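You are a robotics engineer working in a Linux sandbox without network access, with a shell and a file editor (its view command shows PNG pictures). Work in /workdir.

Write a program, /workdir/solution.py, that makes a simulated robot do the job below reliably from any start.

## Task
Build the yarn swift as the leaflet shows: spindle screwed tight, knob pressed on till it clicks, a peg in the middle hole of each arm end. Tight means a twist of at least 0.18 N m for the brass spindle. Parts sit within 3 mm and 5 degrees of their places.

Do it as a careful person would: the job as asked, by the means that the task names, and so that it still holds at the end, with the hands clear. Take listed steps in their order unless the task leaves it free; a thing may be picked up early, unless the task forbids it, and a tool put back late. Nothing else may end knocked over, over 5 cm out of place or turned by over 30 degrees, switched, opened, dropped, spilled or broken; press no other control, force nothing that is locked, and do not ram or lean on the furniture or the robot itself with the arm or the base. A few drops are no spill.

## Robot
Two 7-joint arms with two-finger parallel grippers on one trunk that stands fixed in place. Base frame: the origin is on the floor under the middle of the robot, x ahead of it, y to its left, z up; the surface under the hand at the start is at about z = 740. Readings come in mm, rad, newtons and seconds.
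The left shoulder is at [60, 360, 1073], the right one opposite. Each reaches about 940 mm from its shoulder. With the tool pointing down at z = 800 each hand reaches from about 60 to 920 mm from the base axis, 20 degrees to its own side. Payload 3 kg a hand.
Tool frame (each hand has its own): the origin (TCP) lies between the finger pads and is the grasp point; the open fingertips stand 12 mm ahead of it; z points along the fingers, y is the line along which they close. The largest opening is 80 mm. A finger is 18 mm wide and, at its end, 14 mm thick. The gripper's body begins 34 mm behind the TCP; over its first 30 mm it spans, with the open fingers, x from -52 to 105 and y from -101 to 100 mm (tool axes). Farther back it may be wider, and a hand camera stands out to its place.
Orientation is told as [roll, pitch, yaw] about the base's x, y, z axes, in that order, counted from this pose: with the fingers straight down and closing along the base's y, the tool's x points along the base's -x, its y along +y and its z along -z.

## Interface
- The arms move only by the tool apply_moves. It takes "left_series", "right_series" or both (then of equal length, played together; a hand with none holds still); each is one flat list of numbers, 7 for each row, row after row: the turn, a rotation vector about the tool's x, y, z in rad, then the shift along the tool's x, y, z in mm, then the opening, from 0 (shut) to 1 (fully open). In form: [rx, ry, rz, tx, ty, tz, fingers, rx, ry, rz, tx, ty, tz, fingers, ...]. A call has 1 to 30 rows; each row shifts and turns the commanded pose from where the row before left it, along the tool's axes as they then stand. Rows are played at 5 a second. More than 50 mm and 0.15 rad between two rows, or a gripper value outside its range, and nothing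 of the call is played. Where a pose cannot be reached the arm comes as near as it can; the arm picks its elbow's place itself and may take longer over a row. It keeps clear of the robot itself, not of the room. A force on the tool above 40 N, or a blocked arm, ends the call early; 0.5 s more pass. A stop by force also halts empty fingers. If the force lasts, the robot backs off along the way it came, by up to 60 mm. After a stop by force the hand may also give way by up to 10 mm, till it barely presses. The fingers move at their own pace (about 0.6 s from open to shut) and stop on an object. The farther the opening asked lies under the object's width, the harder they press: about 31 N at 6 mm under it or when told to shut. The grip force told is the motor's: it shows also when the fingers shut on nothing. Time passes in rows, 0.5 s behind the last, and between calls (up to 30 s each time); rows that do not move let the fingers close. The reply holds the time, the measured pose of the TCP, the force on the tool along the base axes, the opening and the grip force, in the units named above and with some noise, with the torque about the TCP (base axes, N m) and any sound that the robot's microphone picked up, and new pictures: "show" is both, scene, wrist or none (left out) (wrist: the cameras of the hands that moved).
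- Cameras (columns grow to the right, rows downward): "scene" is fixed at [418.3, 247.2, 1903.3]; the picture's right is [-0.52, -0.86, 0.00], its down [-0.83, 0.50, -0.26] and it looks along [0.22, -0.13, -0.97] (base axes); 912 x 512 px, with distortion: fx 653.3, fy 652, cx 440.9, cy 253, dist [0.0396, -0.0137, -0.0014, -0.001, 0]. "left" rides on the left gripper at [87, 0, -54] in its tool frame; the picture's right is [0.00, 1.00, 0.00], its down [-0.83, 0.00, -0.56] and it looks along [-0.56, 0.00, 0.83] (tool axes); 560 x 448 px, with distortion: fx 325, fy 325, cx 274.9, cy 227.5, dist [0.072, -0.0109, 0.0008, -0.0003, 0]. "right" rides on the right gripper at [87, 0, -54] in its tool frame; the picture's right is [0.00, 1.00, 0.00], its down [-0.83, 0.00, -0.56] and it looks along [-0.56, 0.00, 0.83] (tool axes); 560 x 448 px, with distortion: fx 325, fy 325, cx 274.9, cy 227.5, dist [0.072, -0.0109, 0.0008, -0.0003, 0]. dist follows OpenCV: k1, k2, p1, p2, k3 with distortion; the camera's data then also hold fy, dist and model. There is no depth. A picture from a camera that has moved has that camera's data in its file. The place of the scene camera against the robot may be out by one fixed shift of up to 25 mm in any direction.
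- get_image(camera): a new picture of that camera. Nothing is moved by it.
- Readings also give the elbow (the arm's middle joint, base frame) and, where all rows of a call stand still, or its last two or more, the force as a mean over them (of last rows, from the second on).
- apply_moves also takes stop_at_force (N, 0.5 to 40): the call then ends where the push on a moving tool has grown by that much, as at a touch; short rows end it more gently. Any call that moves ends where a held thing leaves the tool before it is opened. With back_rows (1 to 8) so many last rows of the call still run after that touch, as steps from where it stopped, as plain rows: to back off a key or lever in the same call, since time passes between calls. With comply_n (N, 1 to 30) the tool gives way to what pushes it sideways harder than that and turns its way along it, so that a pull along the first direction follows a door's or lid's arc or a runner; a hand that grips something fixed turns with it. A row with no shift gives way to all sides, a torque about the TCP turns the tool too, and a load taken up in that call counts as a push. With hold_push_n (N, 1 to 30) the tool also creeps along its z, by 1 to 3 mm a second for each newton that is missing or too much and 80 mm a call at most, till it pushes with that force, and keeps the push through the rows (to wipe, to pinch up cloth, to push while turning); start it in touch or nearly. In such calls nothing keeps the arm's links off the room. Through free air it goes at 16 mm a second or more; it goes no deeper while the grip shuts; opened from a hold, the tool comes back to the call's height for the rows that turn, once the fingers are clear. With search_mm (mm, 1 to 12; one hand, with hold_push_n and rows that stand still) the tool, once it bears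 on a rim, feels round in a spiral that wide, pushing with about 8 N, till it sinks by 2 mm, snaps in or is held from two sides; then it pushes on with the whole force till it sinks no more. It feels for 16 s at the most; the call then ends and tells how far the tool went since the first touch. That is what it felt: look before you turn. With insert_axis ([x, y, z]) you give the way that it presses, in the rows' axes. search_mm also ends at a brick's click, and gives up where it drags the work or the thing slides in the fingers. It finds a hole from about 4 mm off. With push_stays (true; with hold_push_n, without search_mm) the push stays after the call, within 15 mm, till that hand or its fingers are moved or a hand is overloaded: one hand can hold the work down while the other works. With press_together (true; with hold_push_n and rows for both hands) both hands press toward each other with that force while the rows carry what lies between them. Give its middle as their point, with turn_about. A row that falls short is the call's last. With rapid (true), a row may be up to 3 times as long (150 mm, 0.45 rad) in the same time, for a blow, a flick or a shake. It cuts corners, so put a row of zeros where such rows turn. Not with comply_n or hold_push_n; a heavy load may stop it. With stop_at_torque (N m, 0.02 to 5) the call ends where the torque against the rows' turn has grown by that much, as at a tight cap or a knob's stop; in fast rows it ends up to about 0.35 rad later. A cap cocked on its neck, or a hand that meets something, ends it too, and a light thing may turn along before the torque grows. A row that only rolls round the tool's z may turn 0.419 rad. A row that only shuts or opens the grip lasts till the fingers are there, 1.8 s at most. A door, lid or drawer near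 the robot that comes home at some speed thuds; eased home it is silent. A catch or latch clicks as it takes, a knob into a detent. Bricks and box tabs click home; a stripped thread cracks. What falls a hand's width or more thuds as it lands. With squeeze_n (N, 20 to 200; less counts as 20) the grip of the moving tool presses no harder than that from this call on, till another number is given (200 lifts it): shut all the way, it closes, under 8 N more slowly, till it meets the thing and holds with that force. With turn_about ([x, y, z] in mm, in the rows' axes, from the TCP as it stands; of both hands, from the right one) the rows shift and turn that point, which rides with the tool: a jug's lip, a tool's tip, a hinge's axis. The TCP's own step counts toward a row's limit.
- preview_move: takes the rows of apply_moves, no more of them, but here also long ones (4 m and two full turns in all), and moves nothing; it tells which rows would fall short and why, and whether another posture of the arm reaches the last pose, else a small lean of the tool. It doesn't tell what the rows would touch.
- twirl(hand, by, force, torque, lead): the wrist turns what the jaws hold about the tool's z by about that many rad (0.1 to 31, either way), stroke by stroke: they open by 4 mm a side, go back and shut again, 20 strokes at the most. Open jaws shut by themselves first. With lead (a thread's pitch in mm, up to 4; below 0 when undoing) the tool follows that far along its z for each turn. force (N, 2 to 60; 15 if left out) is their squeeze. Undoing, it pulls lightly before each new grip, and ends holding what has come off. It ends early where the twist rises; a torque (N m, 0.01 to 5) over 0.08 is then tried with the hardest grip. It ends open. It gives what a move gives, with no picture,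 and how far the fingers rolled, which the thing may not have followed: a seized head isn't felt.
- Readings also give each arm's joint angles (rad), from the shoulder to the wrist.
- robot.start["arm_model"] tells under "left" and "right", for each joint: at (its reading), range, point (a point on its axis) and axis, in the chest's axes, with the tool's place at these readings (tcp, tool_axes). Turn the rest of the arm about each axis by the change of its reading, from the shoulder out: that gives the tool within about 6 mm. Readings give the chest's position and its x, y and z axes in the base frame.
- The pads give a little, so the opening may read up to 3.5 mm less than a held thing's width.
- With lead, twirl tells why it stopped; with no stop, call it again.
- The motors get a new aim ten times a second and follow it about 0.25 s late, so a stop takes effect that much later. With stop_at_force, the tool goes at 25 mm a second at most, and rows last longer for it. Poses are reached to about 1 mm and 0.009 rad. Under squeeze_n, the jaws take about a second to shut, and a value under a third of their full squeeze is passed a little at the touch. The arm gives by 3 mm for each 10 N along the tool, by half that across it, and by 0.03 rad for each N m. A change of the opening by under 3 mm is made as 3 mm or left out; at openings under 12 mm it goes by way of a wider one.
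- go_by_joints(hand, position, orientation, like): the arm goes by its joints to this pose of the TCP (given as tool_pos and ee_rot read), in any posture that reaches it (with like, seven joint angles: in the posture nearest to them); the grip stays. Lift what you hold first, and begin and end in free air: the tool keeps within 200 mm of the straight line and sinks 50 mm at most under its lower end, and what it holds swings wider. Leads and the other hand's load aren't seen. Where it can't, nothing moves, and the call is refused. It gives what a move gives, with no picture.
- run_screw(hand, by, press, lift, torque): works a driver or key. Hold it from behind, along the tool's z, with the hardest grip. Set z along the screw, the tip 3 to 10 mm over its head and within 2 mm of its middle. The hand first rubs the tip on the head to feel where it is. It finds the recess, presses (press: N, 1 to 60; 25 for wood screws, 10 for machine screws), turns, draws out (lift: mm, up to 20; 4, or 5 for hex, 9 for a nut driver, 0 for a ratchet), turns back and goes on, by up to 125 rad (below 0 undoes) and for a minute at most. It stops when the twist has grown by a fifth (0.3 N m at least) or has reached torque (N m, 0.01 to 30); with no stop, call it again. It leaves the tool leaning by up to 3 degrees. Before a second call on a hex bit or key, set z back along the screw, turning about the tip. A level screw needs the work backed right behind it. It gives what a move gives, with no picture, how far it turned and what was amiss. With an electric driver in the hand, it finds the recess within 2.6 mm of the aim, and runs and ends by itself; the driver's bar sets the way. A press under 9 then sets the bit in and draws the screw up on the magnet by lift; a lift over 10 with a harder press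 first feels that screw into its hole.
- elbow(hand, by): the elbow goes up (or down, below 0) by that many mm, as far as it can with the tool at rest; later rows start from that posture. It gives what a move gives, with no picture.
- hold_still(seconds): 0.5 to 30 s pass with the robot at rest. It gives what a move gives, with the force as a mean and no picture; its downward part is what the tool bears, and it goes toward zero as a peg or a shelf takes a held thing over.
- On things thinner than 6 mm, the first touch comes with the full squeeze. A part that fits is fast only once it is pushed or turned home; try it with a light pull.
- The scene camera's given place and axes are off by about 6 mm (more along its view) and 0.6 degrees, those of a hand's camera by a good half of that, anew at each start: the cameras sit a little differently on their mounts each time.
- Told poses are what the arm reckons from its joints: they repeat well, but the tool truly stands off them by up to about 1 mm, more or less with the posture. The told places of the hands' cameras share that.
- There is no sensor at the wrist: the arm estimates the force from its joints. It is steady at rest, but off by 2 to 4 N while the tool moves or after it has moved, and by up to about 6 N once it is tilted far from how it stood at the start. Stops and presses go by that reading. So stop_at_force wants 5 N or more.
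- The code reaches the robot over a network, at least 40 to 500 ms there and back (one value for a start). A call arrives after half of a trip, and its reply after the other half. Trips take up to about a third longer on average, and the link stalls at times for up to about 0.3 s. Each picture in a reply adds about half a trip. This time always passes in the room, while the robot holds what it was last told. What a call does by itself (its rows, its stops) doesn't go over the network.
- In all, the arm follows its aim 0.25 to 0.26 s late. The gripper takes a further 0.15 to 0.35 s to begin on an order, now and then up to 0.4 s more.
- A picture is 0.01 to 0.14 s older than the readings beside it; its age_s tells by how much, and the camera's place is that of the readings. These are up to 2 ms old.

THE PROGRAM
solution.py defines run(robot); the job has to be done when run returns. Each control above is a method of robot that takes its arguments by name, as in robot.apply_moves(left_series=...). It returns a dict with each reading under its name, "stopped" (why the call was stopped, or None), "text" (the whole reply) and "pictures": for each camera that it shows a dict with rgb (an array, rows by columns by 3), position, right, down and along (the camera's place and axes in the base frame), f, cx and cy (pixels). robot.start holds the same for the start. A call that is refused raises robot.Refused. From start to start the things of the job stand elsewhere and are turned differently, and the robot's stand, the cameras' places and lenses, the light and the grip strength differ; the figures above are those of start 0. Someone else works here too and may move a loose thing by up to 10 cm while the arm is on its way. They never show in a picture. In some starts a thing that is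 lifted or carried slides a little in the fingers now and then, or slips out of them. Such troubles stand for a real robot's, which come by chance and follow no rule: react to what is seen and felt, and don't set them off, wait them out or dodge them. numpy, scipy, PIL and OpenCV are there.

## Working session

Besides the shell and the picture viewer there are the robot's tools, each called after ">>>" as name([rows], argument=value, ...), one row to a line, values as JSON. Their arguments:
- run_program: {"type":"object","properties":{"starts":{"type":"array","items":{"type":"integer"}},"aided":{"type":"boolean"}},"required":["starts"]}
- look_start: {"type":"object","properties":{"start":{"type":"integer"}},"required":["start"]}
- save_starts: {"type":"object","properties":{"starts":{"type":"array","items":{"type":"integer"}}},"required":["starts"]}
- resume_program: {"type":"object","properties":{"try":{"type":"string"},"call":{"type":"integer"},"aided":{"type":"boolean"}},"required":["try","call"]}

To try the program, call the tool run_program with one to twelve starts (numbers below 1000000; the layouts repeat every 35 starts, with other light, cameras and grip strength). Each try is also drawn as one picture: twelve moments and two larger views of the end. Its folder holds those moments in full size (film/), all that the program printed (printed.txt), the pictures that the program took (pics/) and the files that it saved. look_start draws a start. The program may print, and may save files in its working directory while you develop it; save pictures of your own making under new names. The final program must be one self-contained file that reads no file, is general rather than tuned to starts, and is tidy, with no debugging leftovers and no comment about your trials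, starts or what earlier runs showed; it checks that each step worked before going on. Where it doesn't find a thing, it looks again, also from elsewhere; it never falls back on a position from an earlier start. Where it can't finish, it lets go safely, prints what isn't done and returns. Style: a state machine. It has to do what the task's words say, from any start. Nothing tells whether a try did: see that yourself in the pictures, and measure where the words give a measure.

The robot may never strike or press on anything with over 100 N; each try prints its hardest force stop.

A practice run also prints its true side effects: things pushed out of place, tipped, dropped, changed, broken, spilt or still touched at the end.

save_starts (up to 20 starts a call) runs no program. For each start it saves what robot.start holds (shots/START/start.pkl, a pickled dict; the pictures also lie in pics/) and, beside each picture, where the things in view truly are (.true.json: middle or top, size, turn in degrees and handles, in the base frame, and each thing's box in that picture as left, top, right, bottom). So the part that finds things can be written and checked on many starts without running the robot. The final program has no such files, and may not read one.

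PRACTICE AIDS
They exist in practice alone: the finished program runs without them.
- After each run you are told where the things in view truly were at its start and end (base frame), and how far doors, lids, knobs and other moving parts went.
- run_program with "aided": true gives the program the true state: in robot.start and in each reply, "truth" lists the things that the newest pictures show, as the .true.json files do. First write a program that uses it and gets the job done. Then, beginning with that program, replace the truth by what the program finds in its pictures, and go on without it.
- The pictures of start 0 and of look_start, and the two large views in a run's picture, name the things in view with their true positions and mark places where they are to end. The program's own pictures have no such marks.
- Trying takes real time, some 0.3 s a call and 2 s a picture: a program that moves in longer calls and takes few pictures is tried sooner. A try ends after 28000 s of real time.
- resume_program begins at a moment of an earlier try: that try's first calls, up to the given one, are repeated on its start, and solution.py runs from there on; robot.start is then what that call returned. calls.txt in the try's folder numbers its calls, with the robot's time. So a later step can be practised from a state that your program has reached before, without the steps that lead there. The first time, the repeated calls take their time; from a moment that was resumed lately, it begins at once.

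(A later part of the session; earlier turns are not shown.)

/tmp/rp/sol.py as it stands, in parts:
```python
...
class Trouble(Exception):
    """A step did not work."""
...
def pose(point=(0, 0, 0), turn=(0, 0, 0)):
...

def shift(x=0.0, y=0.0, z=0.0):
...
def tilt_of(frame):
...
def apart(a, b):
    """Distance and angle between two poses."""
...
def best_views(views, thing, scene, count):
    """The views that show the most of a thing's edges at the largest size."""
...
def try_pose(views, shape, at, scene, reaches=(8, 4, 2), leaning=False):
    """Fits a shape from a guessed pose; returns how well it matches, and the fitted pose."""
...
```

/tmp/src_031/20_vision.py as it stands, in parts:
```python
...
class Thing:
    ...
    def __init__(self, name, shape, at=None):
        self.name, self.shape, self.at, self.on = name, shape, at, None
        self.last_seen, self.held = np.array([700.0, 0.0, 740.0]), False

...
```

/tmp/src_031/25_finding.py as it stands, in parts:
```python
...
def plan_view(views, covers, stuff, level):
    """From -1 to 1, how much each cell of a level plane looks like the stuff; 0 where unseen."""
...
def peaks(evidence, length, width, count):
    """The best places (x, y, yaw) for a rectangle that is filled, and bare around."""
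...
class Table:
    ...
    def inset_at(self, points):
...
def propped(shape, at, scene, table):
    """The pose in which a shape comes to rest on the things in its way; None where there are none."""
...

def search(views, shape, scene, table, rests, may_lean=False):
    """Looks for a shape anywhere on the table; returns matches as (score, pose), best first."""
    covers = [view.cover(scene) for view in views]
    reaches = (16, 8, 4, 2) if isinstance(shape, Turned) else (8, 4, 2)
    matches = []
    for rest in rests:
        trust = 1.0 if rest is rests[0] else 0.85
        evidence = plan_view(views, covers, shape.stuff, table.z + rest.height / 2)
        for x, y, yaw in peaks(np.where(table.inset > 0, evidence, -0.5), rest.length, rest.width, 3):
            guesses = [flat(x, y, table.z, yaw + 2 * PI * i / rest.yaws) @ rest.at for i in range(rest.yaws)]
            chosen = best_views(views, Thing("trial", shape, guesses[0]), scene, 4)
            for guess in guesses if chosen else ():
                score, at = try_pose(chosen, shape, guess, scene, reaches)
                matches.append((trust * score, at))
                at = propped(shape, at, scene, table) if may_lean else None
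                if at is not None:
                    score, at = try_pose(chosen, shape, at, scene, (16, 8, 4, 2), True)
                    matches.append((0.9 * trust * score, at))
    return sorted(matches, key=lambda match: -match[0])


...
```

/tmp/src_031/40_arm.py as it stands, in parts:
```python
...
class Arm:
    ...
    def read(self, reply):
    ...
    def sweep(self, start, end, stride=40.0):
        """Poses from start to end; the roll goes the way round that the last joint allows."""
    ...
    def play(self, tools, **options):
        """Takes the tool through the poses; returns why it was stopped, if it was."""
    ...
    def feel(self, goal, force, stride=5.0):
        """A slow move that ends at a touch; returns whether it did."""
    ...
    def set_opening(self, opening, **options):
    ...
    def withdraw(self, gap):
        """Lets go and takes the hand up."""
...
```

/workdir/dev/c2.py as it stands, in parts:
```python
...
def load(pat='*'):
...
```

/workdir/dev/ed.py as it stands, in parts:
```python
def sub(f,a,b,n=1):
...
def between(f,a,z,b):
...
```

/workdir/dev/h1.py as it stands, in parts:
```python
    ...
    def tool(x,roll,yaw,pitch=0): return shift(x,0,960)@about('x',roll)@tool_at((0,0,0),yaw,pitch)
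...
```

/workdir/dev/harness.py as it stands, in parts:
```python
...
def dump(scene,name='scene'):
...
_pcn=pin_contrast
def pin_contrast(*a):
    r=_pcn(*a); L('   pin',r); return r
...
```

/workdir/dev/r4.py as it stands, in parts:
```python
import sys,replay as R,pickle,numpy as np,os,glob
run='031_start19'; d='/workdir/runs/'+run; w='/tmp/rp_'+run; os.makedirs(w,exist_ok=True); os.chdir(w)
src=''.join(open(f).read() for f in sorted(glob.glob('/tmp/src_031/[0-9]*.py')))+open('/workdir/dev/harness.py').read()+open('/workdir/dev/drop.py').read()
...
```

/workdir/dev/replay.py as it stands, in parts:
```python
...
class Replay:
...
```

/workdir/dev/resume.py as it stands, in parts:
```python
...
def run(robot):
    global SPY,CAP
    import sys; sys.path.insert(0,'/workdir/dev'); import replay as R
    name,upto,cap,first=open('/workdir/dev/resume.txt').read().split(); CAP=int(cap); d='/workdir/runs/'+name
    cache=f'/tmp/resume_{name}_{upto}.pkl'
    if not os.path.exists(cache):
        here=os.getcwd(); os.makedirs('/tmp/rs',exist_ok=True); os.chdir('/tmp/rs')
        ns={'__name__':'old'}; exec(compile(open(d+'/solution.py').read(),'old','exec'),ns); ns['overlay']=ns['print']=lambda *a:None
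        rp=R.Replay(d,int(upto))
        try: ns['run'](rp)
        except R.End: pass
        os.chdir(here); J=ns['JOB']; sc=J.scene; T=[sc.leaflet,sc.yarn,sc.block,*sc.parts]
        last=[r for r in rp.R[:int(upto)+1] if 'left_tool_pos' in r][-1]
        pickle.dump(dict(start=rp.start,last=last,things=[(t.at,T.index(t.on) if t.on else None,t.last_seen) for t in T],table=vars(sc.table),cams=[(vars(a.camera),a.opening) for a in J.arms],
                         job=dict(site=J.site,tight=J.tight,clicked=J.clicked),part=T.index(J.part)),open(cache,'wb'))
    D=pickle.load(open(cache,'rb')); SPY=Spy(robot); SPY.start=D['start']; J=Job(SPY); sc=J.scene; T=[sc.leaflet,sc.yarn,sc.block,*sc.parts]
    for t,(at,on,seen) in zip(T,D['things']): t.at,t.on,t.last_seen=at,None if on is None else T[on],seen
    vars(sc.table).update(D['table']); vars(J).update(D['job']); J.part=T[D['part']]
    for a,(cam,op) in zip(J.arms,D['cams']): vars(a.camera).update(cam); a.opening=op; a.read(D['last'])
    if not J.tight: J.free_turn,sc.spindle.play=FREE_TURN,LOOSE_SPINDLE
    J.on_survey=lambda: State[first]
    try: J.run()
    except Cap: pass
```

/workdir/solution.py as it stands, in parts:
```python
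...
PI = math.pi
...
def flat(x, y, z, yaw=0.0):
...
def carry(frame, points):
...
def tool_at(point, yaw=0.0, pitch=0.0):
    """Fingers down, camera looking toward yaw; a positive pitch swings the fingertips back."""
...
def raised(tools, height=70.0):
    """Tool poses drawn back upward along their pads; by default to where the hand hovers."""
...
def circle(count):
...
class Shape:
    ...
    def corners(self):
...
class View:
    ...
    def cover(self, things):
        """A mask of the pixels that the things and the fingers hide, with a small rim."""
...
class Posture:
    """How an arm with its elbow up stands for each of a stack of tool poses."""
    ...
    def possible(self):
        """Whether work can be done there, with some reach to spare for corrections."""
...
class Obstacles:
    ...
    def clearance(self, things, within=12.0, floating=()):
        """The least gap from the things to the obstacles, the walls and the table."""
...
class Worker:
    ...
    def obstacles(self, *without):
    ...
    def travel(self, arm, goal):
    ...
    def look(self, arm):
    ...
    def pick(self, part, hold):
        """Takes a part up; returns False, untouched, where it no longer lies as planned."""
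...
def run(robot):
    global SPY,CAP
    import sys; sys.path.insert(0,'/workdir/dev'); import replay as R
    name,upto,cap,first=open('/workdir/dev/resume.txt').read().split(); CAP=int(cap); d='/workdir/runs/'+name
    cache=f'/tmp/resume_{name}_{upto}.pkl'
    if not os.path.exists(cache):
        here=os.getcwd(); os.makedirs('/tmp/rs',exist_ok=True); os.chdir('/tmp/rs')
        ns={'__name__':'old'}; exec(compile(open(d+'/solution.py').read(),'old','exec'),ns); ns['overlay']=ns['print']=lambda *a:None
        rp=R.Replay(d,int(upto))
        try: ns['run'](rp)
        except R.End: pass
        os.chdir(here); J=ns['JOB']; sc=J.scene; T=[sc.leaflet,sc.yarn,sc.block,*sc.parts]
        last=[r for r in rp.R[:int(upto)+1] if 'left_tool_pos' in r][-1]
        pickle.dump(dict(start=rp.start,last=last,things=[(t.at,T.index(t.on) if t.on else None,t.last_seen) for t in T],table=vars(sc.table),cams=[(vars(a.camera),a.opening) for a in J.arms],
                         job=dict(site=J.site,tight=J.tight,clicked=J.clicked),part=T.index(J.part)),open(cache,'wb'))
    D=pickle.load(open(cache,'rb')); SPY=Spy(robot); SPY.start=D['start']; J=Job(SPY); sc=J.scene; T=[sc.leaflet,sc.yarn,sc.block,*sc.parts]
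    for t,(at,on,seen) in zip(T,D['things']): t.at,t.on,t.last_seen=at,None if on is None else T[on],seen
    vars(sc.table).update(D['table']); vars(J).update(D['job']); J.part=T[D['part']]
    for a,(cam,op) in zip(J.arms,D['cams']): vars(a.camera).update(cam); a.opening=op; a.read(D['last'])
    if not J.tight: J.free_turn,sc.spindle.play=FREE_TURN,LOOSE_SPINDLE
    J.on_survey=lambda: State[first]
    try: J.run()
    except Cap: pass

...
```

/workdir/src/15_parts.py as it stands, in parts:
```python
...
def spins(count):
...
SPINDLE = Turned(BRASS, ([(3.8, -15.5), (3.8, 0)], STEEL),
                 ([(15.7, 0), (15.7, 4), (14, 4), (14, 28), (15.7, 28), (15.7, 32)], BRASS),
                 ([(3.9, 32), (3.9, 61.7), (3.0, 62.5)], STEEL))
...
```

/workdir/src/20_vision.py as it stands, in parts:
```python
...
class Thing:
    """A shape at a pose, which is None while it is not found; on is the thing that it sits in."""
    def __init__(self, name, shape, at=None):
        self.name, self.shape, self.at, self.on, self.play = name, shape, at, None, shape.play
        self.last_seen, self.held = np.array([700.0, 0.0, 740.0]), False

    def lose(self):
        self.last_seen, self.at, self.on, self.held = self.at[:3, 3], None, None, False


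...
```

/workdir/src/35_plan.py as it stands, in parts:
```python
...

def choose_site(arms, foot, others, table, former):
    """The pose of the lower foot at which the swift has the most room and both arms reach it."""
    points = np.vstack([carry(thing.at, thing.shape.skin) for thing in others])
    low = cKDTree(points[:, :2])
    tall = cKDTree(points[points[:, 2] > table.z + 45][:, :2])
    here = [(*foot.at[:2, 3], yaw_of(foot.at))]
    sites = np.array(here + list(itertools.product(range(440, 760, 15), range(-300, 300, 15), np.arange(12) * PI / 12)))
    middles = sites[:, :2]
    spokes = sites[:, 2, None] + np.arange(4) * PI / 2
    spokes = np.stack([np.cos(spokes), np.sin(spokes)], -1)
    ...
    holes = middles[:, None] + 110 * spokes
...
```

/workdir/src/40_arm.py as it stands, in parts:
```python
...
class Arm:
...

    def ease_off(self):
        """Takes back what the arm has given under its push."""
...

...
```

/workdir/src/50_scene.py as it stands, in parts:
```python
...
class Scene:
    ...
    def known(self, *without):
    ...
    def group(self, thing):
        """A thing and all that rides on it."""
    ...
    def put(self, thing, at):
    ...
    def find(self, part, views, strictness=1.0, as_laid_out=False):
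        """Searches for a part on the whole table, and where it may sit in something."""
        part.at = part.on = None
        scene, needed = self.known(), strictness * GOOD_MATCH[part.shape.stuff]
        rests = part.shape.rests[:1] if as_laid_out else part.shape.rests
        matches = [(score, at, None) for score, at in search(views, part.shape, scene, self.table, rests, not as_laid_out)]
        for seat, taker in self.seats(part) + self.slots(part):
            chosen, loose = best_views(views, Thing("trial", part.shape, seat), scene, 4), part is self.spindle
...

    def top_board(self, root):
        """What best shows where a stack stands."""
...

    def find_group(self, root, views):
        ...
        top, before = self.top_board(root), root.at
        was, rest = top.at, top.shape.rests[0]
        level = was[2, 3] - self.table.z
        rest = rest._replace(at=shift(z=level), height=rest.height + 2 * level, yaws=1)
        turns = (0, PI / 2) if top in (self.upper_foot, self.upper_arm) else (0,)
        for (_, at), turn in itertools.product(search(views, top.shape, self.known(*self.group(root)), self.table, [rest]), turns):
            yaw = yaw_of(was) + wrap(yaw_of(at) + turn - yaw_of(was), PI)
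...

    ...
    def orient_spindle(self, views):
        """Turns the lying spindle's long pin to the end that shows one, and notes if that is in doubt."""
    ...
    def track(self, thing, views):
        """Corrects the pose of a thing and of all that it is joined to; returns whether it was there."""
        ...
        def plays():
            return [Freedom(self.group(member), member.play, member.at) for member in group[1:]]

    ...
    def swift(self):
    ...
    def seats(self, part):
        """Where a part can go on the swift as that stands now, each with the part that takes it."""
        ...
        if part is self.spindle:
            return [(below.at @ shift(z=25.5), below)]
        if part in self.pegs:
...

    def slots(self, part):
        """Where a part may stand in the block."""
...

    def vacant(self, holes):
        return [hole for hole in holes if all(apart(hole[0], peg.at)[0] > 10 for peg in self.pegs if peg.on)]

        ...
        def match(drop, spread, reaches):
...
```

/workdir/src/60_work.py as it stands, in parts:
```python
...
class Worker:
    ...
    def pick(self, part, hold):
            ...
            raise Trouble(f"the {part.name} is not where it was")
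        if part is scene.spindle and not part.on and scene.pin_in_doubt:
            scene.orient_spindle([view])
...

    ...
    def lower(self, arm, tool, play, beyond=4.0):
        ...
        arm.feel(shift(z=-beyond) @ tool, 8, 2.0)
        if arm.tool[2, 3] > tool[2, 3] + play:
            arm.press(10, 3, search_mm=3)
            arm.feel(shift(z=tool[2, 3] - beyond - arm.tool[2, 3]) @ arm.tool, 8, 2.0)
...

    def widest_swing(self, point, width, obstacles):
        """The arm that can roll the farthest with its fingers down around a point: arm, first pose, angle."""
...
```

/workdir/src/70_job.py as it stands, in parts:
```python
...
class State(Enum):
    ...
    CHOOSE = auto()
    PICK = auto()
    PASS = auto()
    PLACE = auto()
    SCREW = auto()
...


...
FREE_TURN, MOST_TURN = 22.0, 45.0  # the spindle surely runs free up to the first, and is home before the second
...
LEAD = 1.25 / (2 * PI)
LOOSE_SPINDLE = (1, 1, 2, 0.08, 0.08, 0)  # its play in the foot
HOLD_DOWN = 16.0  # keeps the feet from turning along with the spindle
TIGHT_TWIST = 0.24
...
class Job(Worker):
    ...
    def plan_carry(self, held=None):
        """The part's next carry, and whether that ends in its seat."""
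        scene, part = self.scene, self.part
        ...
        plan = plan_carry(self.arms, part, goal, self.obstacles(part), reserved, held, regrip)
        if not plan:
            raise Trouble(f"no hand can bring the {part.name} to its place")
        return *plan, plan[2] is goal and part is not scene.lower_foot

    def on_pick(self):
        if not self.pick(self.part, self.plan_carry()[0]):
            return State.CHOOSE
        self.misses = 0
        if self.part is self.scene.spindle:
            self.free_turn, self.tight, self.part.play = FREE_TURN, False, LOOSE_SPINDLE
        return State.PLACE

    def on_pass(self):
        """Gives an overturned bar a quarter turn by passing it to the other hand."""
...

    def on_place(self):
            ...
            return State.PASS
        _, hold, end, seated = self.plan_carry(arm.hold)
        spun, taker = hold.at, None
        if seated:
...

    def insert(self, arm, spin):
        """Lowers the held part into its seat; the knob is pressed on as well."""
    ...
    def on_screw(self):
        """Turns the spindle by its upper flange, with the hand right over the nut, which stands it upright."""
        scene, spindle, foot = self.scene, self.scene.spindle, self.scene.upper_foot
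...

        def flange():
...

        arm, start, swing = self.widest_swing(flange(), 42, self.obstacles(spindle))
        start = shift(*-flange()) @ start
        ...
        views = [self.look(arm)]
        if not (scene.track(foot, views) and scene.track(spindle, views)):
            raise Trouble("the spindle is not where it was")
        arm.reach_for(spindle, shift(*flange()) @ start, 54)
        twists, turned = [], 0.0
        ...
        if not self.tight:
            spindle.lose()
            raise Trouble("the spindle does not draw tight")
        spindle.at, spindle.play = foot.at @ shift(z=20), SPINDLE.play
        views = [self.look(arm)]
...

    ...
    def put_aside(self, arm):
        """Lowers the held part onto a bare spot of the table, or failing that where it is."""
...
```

View /tmp/a.png

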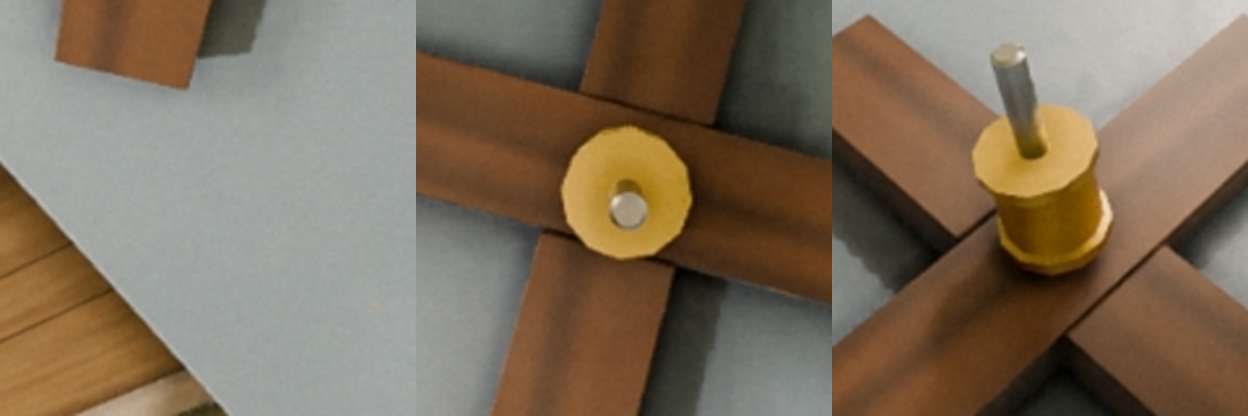

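```bash
cd /workdir/dev && python3 - <<'E'
from ed import *
sub('20_vision.py','        self.name, self.shape, self.at, self.on, self.play = name, shape, at, None, shape.play\n','        self.name, self.shape, self.at, self.on = name, shape, at, None\n')
sub('50_scene.py','member.play','member.shape.play')
sub('70_job.py','LOOSE_SPINDLE = (1, 1, 2, 0.08, 0.08, 0)  # its play in the foot\n','')
sub('70_job.py','self.free_turn, self.tight, self.part.play = FREE_TURN, False, LOOSE_SPINDLE','self.free_turn, self.tight = FREE_TURN, False')
sub('70_job.py','spindle.at, spindle.play = foot.at @ shift(z=20), SPINDLE.play','spindle.at = foot.at @ shift(z=20)')
between('50_scene.py','        for seat, taker in self.seats(part) + self.slots(part):','    def top_board','''        for seat, taker in self.seats(part) + self.slots(part) + self.perches(part):
            chosen = best_views(views, Thing("trial", part.shape, seat), scene, 4)
            score, at = try_pose(chosen, part.shape, seat, scene, (4, 2) if taker else (12, 6, 3, 2), not taker)
            if apart(seat, at)[0] < (2.5 if taker else 4) and score > needed:
                matches.append((score + 0.15 * bool(taker), at, taker))
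        score, at, on = max(matches, key=lambda match: match[0], default=(0, None, None))
        if score > needed:
            part.at, part.on = at, on
            if part is self.spindle and tilt_of(at) > 1:
                self.orient_spindle(best_views(views, part, scene, 3))

''')
sub('50_scene.py','            return [(below.at @ shift(z=25.5), below)]','            return [(below.at @ shift(z=height), below) for height in (25.5, 23, 20)]')
sub('50_scene.py','    def vacant(self, holes):','''    def perches(self, part):
        """How the spindle may lean in the foot's hole when it has missed the nut."""
        if part is not self.spindle or not self.seats(part):
            return []
        return [(self.upper_foot.at @ spin @ pose((0, 0, 15), (0, 0.16, 0)) @ shift(z=10.5), None) for spin in spins(6)]

    def vacant(self, holes):''')
sub('60_work.py','if part is scene.spindle and not part.on and scene.pin_in_doubt:','if part is scene.spindle and tilt_of(part.at) > 1 and scene.pin_in_doubt:')
sub('60_work.py','if arm.tool[2, 3] > tool[2, 3] + play:\n','if arm.tool[2, 3] > tool[2, 3] + play and arm.load.shape is not SPINDLE:  # that would swing in the fingers\n')
sub('70_job.py','''        if not (scene.track(foot, views) and scene.track(spindle, views)):
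            raise Trouble("the spindle is not where it was")
''','''        if not scene.track(foot, views):
            raise Trouble("the feet are not where they were")
        scene.find(spindle, views)
        if spindle.on is not foot:
            spindle.at = None
            raise Trouble("the spindle does not stand upright in the feet")
''')
sub('70_job.py','"""Turns the spindle by its upper flange, with the hand right over the nut, which stands it upright."""','"""Turns the spindle by its upper flange, in long strokes at first."""')
sub('70_job.py','''        arm, start, swing = self.widest_swing(flange(), 42,''','''        arm, start, swing = self.widest_swing(flange(), 32,''')
sub('70_job.py','shift(*flange()) @ start, 54)','shift(*flange()) @ start, 44)')
sub('50_scene.py','''        """Searches for a part on the whole table, and where it may sit in something."""
        part.at = part.on = None
''','''        """Searches for a part on the whole table, and where it may sit in something."""
        part.lose()
''')
sub('20_vision.py','''        self.last_seen, self.at, self.on, self.held = self.at[:3, 3], None, None, False
''','''        if self.at is not None:
            self.last_seen = self.at[:3, 3]
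        self.at, self.on, self.held = None, None, False
''')
sub('70_job.py','            spindle.at = None\n','            spindle.lose()\n')
E
sed -i 's/J.free_turn,sc.spindle.play=FREE_TURN,LOOSE_SPINDLE/J.free_turn=FREE_TURN/' resume.py; echo "032_start111 116 110 CHOOSE" > resume.txt; cd ..; ./mk harness resume
```

```text
(no output)
```

>>> resume_program(try="032_start111", call=116)

```text
start 111: the program ran to its end; ended at 435 s after 110 calls; force stops 0; side effects: sw arm low is still touched; picture: runs/036_start111/film.png
truly, at the start (base frame, mm): 
truly, at the end (base frame, mm): 
screw: the spindle does not stand upright in the feet
HARNESS CAP 111
```

```bash
cd /workdir && grep -v '^#\|err' runs/036_start111/log.txt | tr -s ' '| cut -c1-150 | head -50
```

```text
== on_choose spindle
== on_screw lower foot
 track upper foot True 0.93/123 sup 0.93 vague 0.11 d [4.76 6.62 0. ] [0. 0. 0.88]
 find spindle [ 669. 11. 766. 14. 6. -108.] None 0.75/92
!! the spindle does not stand upright in the feet
== on_recover spindle
== on_search spindle
 track upper foot True 0.84/433 sup 0.81 vague 0.07 d [-0.03 0.19 0. ] [ 0. 0. -0.]
 track lower arm True 0.97/227 sup 0.96 vague 0.2 d [ 0. -0.43 0. ] [0. 0. 0.11]
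 find spindle [669. 11. 765. 14. 4. -94.] None 0.78/292
== on_choose spindle
== on_pick spindle
 plan spindle r(-0,51|w8 l13 g10 c0) > r(-0,51|w8 l0 g10 c0)
 track spindle True 0.87/100 sup 0.77 vague 0.17 d [ 0.66 -0.16 0. ] [0.07 0. 0.29]
 load spindle 0.77 d(tool) [ 0.08 -0.12 0.46] [-0.01 -0.04 -0. ]
== on_place spindle
 plan spindle r(-0,51|w8 l13 g10 c0) > r(-0,51|w8 l0 g10 c0)
 load spindle 0.75 d(tool) [ 0.01 -0.03 0.28] [-0.07 -0.01 0. ]
 track upper foot True 0.95/143 sup 0.95 vague 0.09 d [ 0.06 -0.6 0. ] [ 0. 0. -0.53]
 load spindle 0.76 d(tool) [-0.07 0.1 -0.16] [-0.05 -0.06 0. ]
 LOWER spindle in 1 [ 0.3 0.3 -1.2]
 track spindle True 0.81/99 sup 0.74 vague 0.16 d [-0.68 0.02 0.02] [-0.05 0.21 0.36]
 track upper foot True 0.94/124 sup 0.94 vague 0.11 d [-0.02 -0.03 0. ] [ 0. 0. -0.]
== on_choose spindle
== on_screw lower foot
 track upper foot True 0.92/123 sup 0.91 vague 0.11 d [0.11 0.24 0. ] [ 0. 0. -0.04]
 find spindle [670. 12. 766. 0. 0. -44.] upper foot 0.86/106
 TWIST -2.3 [-0.11 0.1 -0.07 -0.03 -0.08 0.23 -0.16 -0.08 0.13] False
 TWIST -4.1 [-0.09 0.07 0.07 0.3 0.3 -0.02 -0.11 0.57 0.25 0.27] True
 track upper foot False 0.00/70 sup 0.0 vague 0.25 d [0. 0. 0.] [0. 0. 0.]
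 track upper foot False 0.59/59 sup 0.23 vague 0.35 d [0. 0. 0.] [ 0. 0. -0.]
 track upper foot True 0.94/98 sup 0.93 vague 0.11 d [-0.58 0.18 0. ] [0. 0. 0.08]
== on_choose spindle
== on_pick lower arm
 plan lower arm l(30,14|w32 l0 g10 c0) > l(30,14|w32 l0 g10 c0)
 track lower arm True 0.98/204 sup 0.97 vague 0.1 d [-0.91 -0.49 0. ] [0. 0. 0.06]
 load lower arm 0.9 d(tool) [-0.7 -0.15 -0.06] [-0.01 0.03 0.03]
== on_place lower arm
 plan lower arm l(30,14|w32 l0 g10 c0) > l(30,14|w32 l0 g10 c0)
 load lower arm 0.87 d(tool) [-0.08 0.15 0.06] [-0.01 0.01 0.01]
 track spindle True 0.85/68 sup 0.75 vague 0.08 d [0.53 0.1 0.03] [ 0.22 -0.53 0.07]
 load lower arm 0.9 d(tool) [-0.5 0.11 -0.44] [-0. 0.15 0.01]
HARNESS CAP 111
```

```bash
cd /workdir/dev && python3 - <<'E'
from ed import *
sub('35_plan.py','def choose_site(','''def plan_drag(arms, part, obstacles):
    """How shut fingertips can slide a part nearer and into the open: arm, tool pose on top of it, shift."""
    pieces = [carry(part.at, solid.corners) for solid in part.shape.solids]
    tops = np.array([(*corners.mean(0)[:2], corners[:, 2].max()) for corners in pieces])
    ways = []
    for arm, top, lean in itertools.product(arms, tops[tops[:, 2] > tops[:, 2].max() - 1], np.arange(0, 1.1, 0.15)):
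        tool = tool_at((0, 0, 0), math.atan2(*(top - arm.shoulder)[1::-1]), -lean)
        tool = shift(*top - carry(tool, (-9.5 * (lean > 0), 0, 12))) @ tool
        for step in 65 * circle(12):
            path = [shift(*share * step) @ tool for share in (0, 0.5, 1)]
            if Posture(arm, [raised(tool), *path]).possible().all() and all(obstacles.room(arm, there, 0)[0] for there in path):
                moved = [Thing("moved", part.shape, shift(*share * step) @ part.at) for share in (0.3, 0.6, 1)]
                room = sum(obstacles.clearance([thing], 15, moved) for thing in moved)
                distance = np.linalg.norm((top + step - arm.shoulder)[:2])
                if obstacles.table.inset_at(moved[-1].at[:3, 3]) > 50:
                    ways.append((max(distance, 700) / 10 - room / 5 + 2 * lean, arm, tool, step))
    if not ways:
        raise Trouble(f"no hand gets at the {part.name}")
    return min(ways, key=lambda way: way[0])[1:]


def choose_site(''')
sub('70_job.py','    PICK = auto()\n','    PICK = auto()\n    DRAG = auto()\n')
sub('70_job.py','''        if not plan:
            raise Trouble(f"no hand can bring the {part.name} to its place")
        return *plan, plan[2] is goal and part is not scene.lower_foot

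    def on_pick(self):
        if not self.pick(self.part, self.plan_carry()[0]):
            return State.CHOOSE
''','''        return plan and (*plan, plan[2] is goal and part is not scene.lower_foot)

    def on_pick(self):
        plan = self.plan_carry()
        if not plan:
            return State.DRAG
        if not self.pick(self.part, plan[0]):
            return State.CHOOSE
''')
sub('70_job.py','''    def on_pass(self):''','''    def on_drag(self):
        """Slides a part that no grasp serves a little way over the table."""
        scene, part = self.scene, self.part
        if part.on:
            raise Trouble(f"no hand can bring the {part.name} to its place")
        arm, tool, step = plan_drag(self.arms, part, self.obstacles(part))
        self.travel(arm, raised(tool))
        planned = part.at
        if not scene.track(part, [self.look(arm)]) or apart(planned, part.at)[0] > 4:
            raise Trouble(f"the {part.name} is not where it was")
        arm.set_opening(0)
        arm.feel(shift(z=-4) @ tool, 6)
        arm.push_along(step, 7)
        arm.ease_off()
        arm.withdraw(0)
        scene.put(part, shift(*step) @ part.at)
        return State.SEARCH

    def on_pass(self):''')
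sub('70_job.py','''        _, hold, end, seated = self.plan_carry(arm.hold)
''','''        plan = self.plan_carry(arm.hold)
        if not plan:
            self.put_aside(arm)
            arm.withdraw(5)
            part.lose()
            raise Trouble(f"the {part.name} cannot be brought to its place as it is held")
        _, hold, end, seated = plan
''')
sub('70_job.py','"""The part\'s next carry, and whether that ends in its seat."""','"""The part\'s next carry, and whether that ends in its seat; None where there is no way."""')
sub('40_arm.py','''    def ease_off(self):''','''    def push_along(self, step, force):
        """Shifts the tool while it presses straight down."""
        self.play(self.sweep(self.tool, shift(*step) @ self.tool, 6), hold_push_n=force, insert_axis=(-self.tool[2, :3]).tolist())

    def ease_off(self):''')
# on top of other things
between('25_finding.py','def search(views, shape','def pin_contrast','''def search(views, shape, scene, table, rests, may_lean=False, level=0.0):
    """Looks for a shape anywhere on the table, or at a level above it; returns (score, pose), best first."""
    covers = [view.cover([thing for thing in scene if not level or thing.shape.stuff == shape.stuff]) for view in views]
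    reaches = (16, 8, 4, 2) if isinstance(shape, Turned) else (8, 4, 2)
    matches = []
    for rest in rests:
        trust = 1.0 if rest is rests[0] else 0.85
        evidence = plan_view(views, covers, shape.stuff, table.z + level + rest.height / 2)
        for x, y, yaw in peaks(np.where(table.inset > 0, evidence, -0.5), rest.length, rest.width, 3):
            guesses = [flat(x, y, table.z + level, yaw + 2 * PI * i / rest.yaws) @ rest.at for i in range(rest.yaws)]
            chosen = best_views(views, Thing("trial", shape, guesses[0]), scene, 4)
            for guess in guesses if chosen else ():
                score, at = try_pose(chosen, shape, guess, scene, reaches)
                matches.append((trust * score, at))
                at = propped(shape, at, scene, table) if may_lean else None
                if at is not None:
                    score, at = try_pose(chosen, shape, at, scene, (16, 8, 4, 2), True)
                    matches.append((0.9 * trust * score, at))
    return sorted(matches, key=lambda match: -match[0])


''')
E
grep -n "def search" -A3 ../src/25_finding.py; sed -i 's/^    L(.   plan.,s.part.name,desc(p\[0\])/    if not p: L("   plan None"); return p\n&/' harness.py; python3 - <<'E'
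import sys; sys.path.insert(0,'/workdir/dev')
from ed import *
sub('50_scene.py','''        was, rest = top.at, top.shape.rests[0]
        level = was[2, 3] - self.table.z
        rest = rest._replace(at=shift(z=level), height=rest.height + 2 * level, yaws=1)
''','''        was, rest = top.at, top.shape.rests[0]._replace(yaws=1)
        matches = search(views, top.shape, self.known(*self.group(root)), self.table, [rest], level=max(was[2, 3] - self.table.z, 0))
''')
sub('50_scene.py','itertools.product(search(views, top.shape, self.known(*self.group(root)), self.table, [rest]), turns)','itertools.product(matches, turns)')
sub('50_scene.py','''        score, at, on = max(matches, key=lambda match: match[0], default=(0, None, None))
''','''        if not as_laid_out and all(match[0] < needed + 0.2 for match in matches):
            matches += self.matches_on_top(part.shape, views)
        score, at, on = max(matches, key=lambda match: match[0], default=(0, None, None))
''')
sub('50_scene.py','    def top_board(self, root):','''    def matches_on_top(self, shape, views):
        """Where a shape may have come to lie on the block, on other bars or on the swift."""
        scene, matches = self.known(), []
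        for level in (21, 70) if self.lower_arm.on else (21,):
            for score, at in search(views, shape, scene, self.table, shape.rests, level=level)[:3]:
                at = propped(shape, shift(z=-6) @ at, scene, self.table)
                if at is not None and score > 0.2:
                    chosen = best_views(views, Thing("trial", shape, at), scene, 4)
                    score, at = try_pose(chosen, shape, at, scene, (12, 6, 3, 2), True)
                    matches.append((0.85 * score, at, None))
        return matches

    def top_board(self, root):''')
E
cat > r6.py <<'E'
# find test on the views of a recorded search: run upto partname
import sys,replay as R,pickle,numpy as np,os,glob,time
run,upto=sys.argv[1],int(sys.argv[2]); d='/workdir/runs/'+run; w='/tmp/rp_'+run; os.makedirs(w,exist_ok=True); os.chdir(w)
ns={'__name__':'old'}; exec(compile(open(d+'/solution.py').read(),'old','exec'),ns); ns['overlay']=ns['print']=lambda *a:None
f=ns['Scene'].find; D=[]
def g(s,part,views,*a,**k):
    if ns['SPY'].n>=upto and part is ns['JOB'].part:
        T=[s.leaflet,s.yarn,s.block,*s.parts]
        D.append(dict(things=[(t.at,T.index(t.on) if t.on else None,t.last_seen) for t in T],table=vars(s.table),part=T.index(part),
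          views=[dict(rgb=v.rgb.astype('uint8'),told=v.told,focal=v.focal,centre=v.centre,lens=v.lens,cam=vars(v.camera),hand=[(t.shape is ns['FINGERS'][1],t.at) for t in v.hand]) for v in views]))
        if len(D)==2: raise R.End()
    f(s,part,views,*a,**k)
ns['Scene'].find=g
try: ns['run'](R.Replay(d,999))
except R.End: pass
pickle.dump(D,open(f'/tmp/find_{run}.pkl','wb')); print(run,len(D))
E
cd /workdir; for r in 16:'DROP upper' 17:'not seen where' 18:'not seen where' 20:'DROP spindle' 22:'DROP knob' 23:'DROP lower' 24:'DROP knob'; do echo "031_start${r%%:*} $(grep -B4 "${r#*:}" runs/031_start${r%%:*}/log.txt | grep -o '^#[0-9]*' | tail -1 | tr -d '#')"; done > /tmp/jobs; echo "032_start135 219" >> /tmp/jobs; cat /tmp/jobs; cd dev; export OMP_NUM_THREADS=1; timeout 570 xargs -P2 -L1 python3 r6.py < /tmp/jobs
```

```text
124:def search(views, shape, scene, table, rests, may_lean=False, level=0.0):
125-    """Looks for a shape anywhere on the table, or at a level above it; returns (score, pose), best first."""
126-    covers = [view.cover([thing for thing in scene if not level or thing.shape.stuff == shape.stuff]) for view in views]
127-    reaches = (16, 8, 4, 2) if isinstance(shape, Turned) else (8, 4, 2)
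031_start16 56
031_start17 141
031_start18 137
031_start20 92
031_start22 263
031_start23 173
031_start24 248
032_start135 219
031_start17 2
031_start18 2
031_start16 1
031_start20 2
031_start22 2
031_start23 2
031_start24 2
032_start135 1
```

```bash
cd /workdir; ls; wc -l src/*.py; cat mk; ls /tmp/find_*.pkl
```

```text
dev
mk
pics
runs
shots
solution.py
src
start0
survey
   104 src/00_head.py
   158 src/10_shapes.py
   125 src/15_parts.py
   323 src/20_vision.py
   163 src/25_finding.py
   101 src/30_reach.py
   171 src/35_plan.py
   156 src/40_arm.py
   255 src/50_scene.py
   196 src/60_work.py
   333 src/70_job.py
  2085 total
#!/bin/bash
# usage: ./mk [dev files...]
cd /workdir; cat src/[0-9]*.py > solution.py
for f in "$@"; do cat dev/$f.py >> solution.py; done
python -m py_compile solution.py && rm -rf __pycache__
/tmp/find_031_start16.pkl
/tmp/find_031_start17.pkl
/tmp/find_031_start18.pkl
/tmp/find_031_start20.pkl
/tmp/find_031_start22.pkl
/tmp/find_031_start23.pkl
/tmp/find_031_start24.pkl
/tmp/find_032_start135.pkl
```

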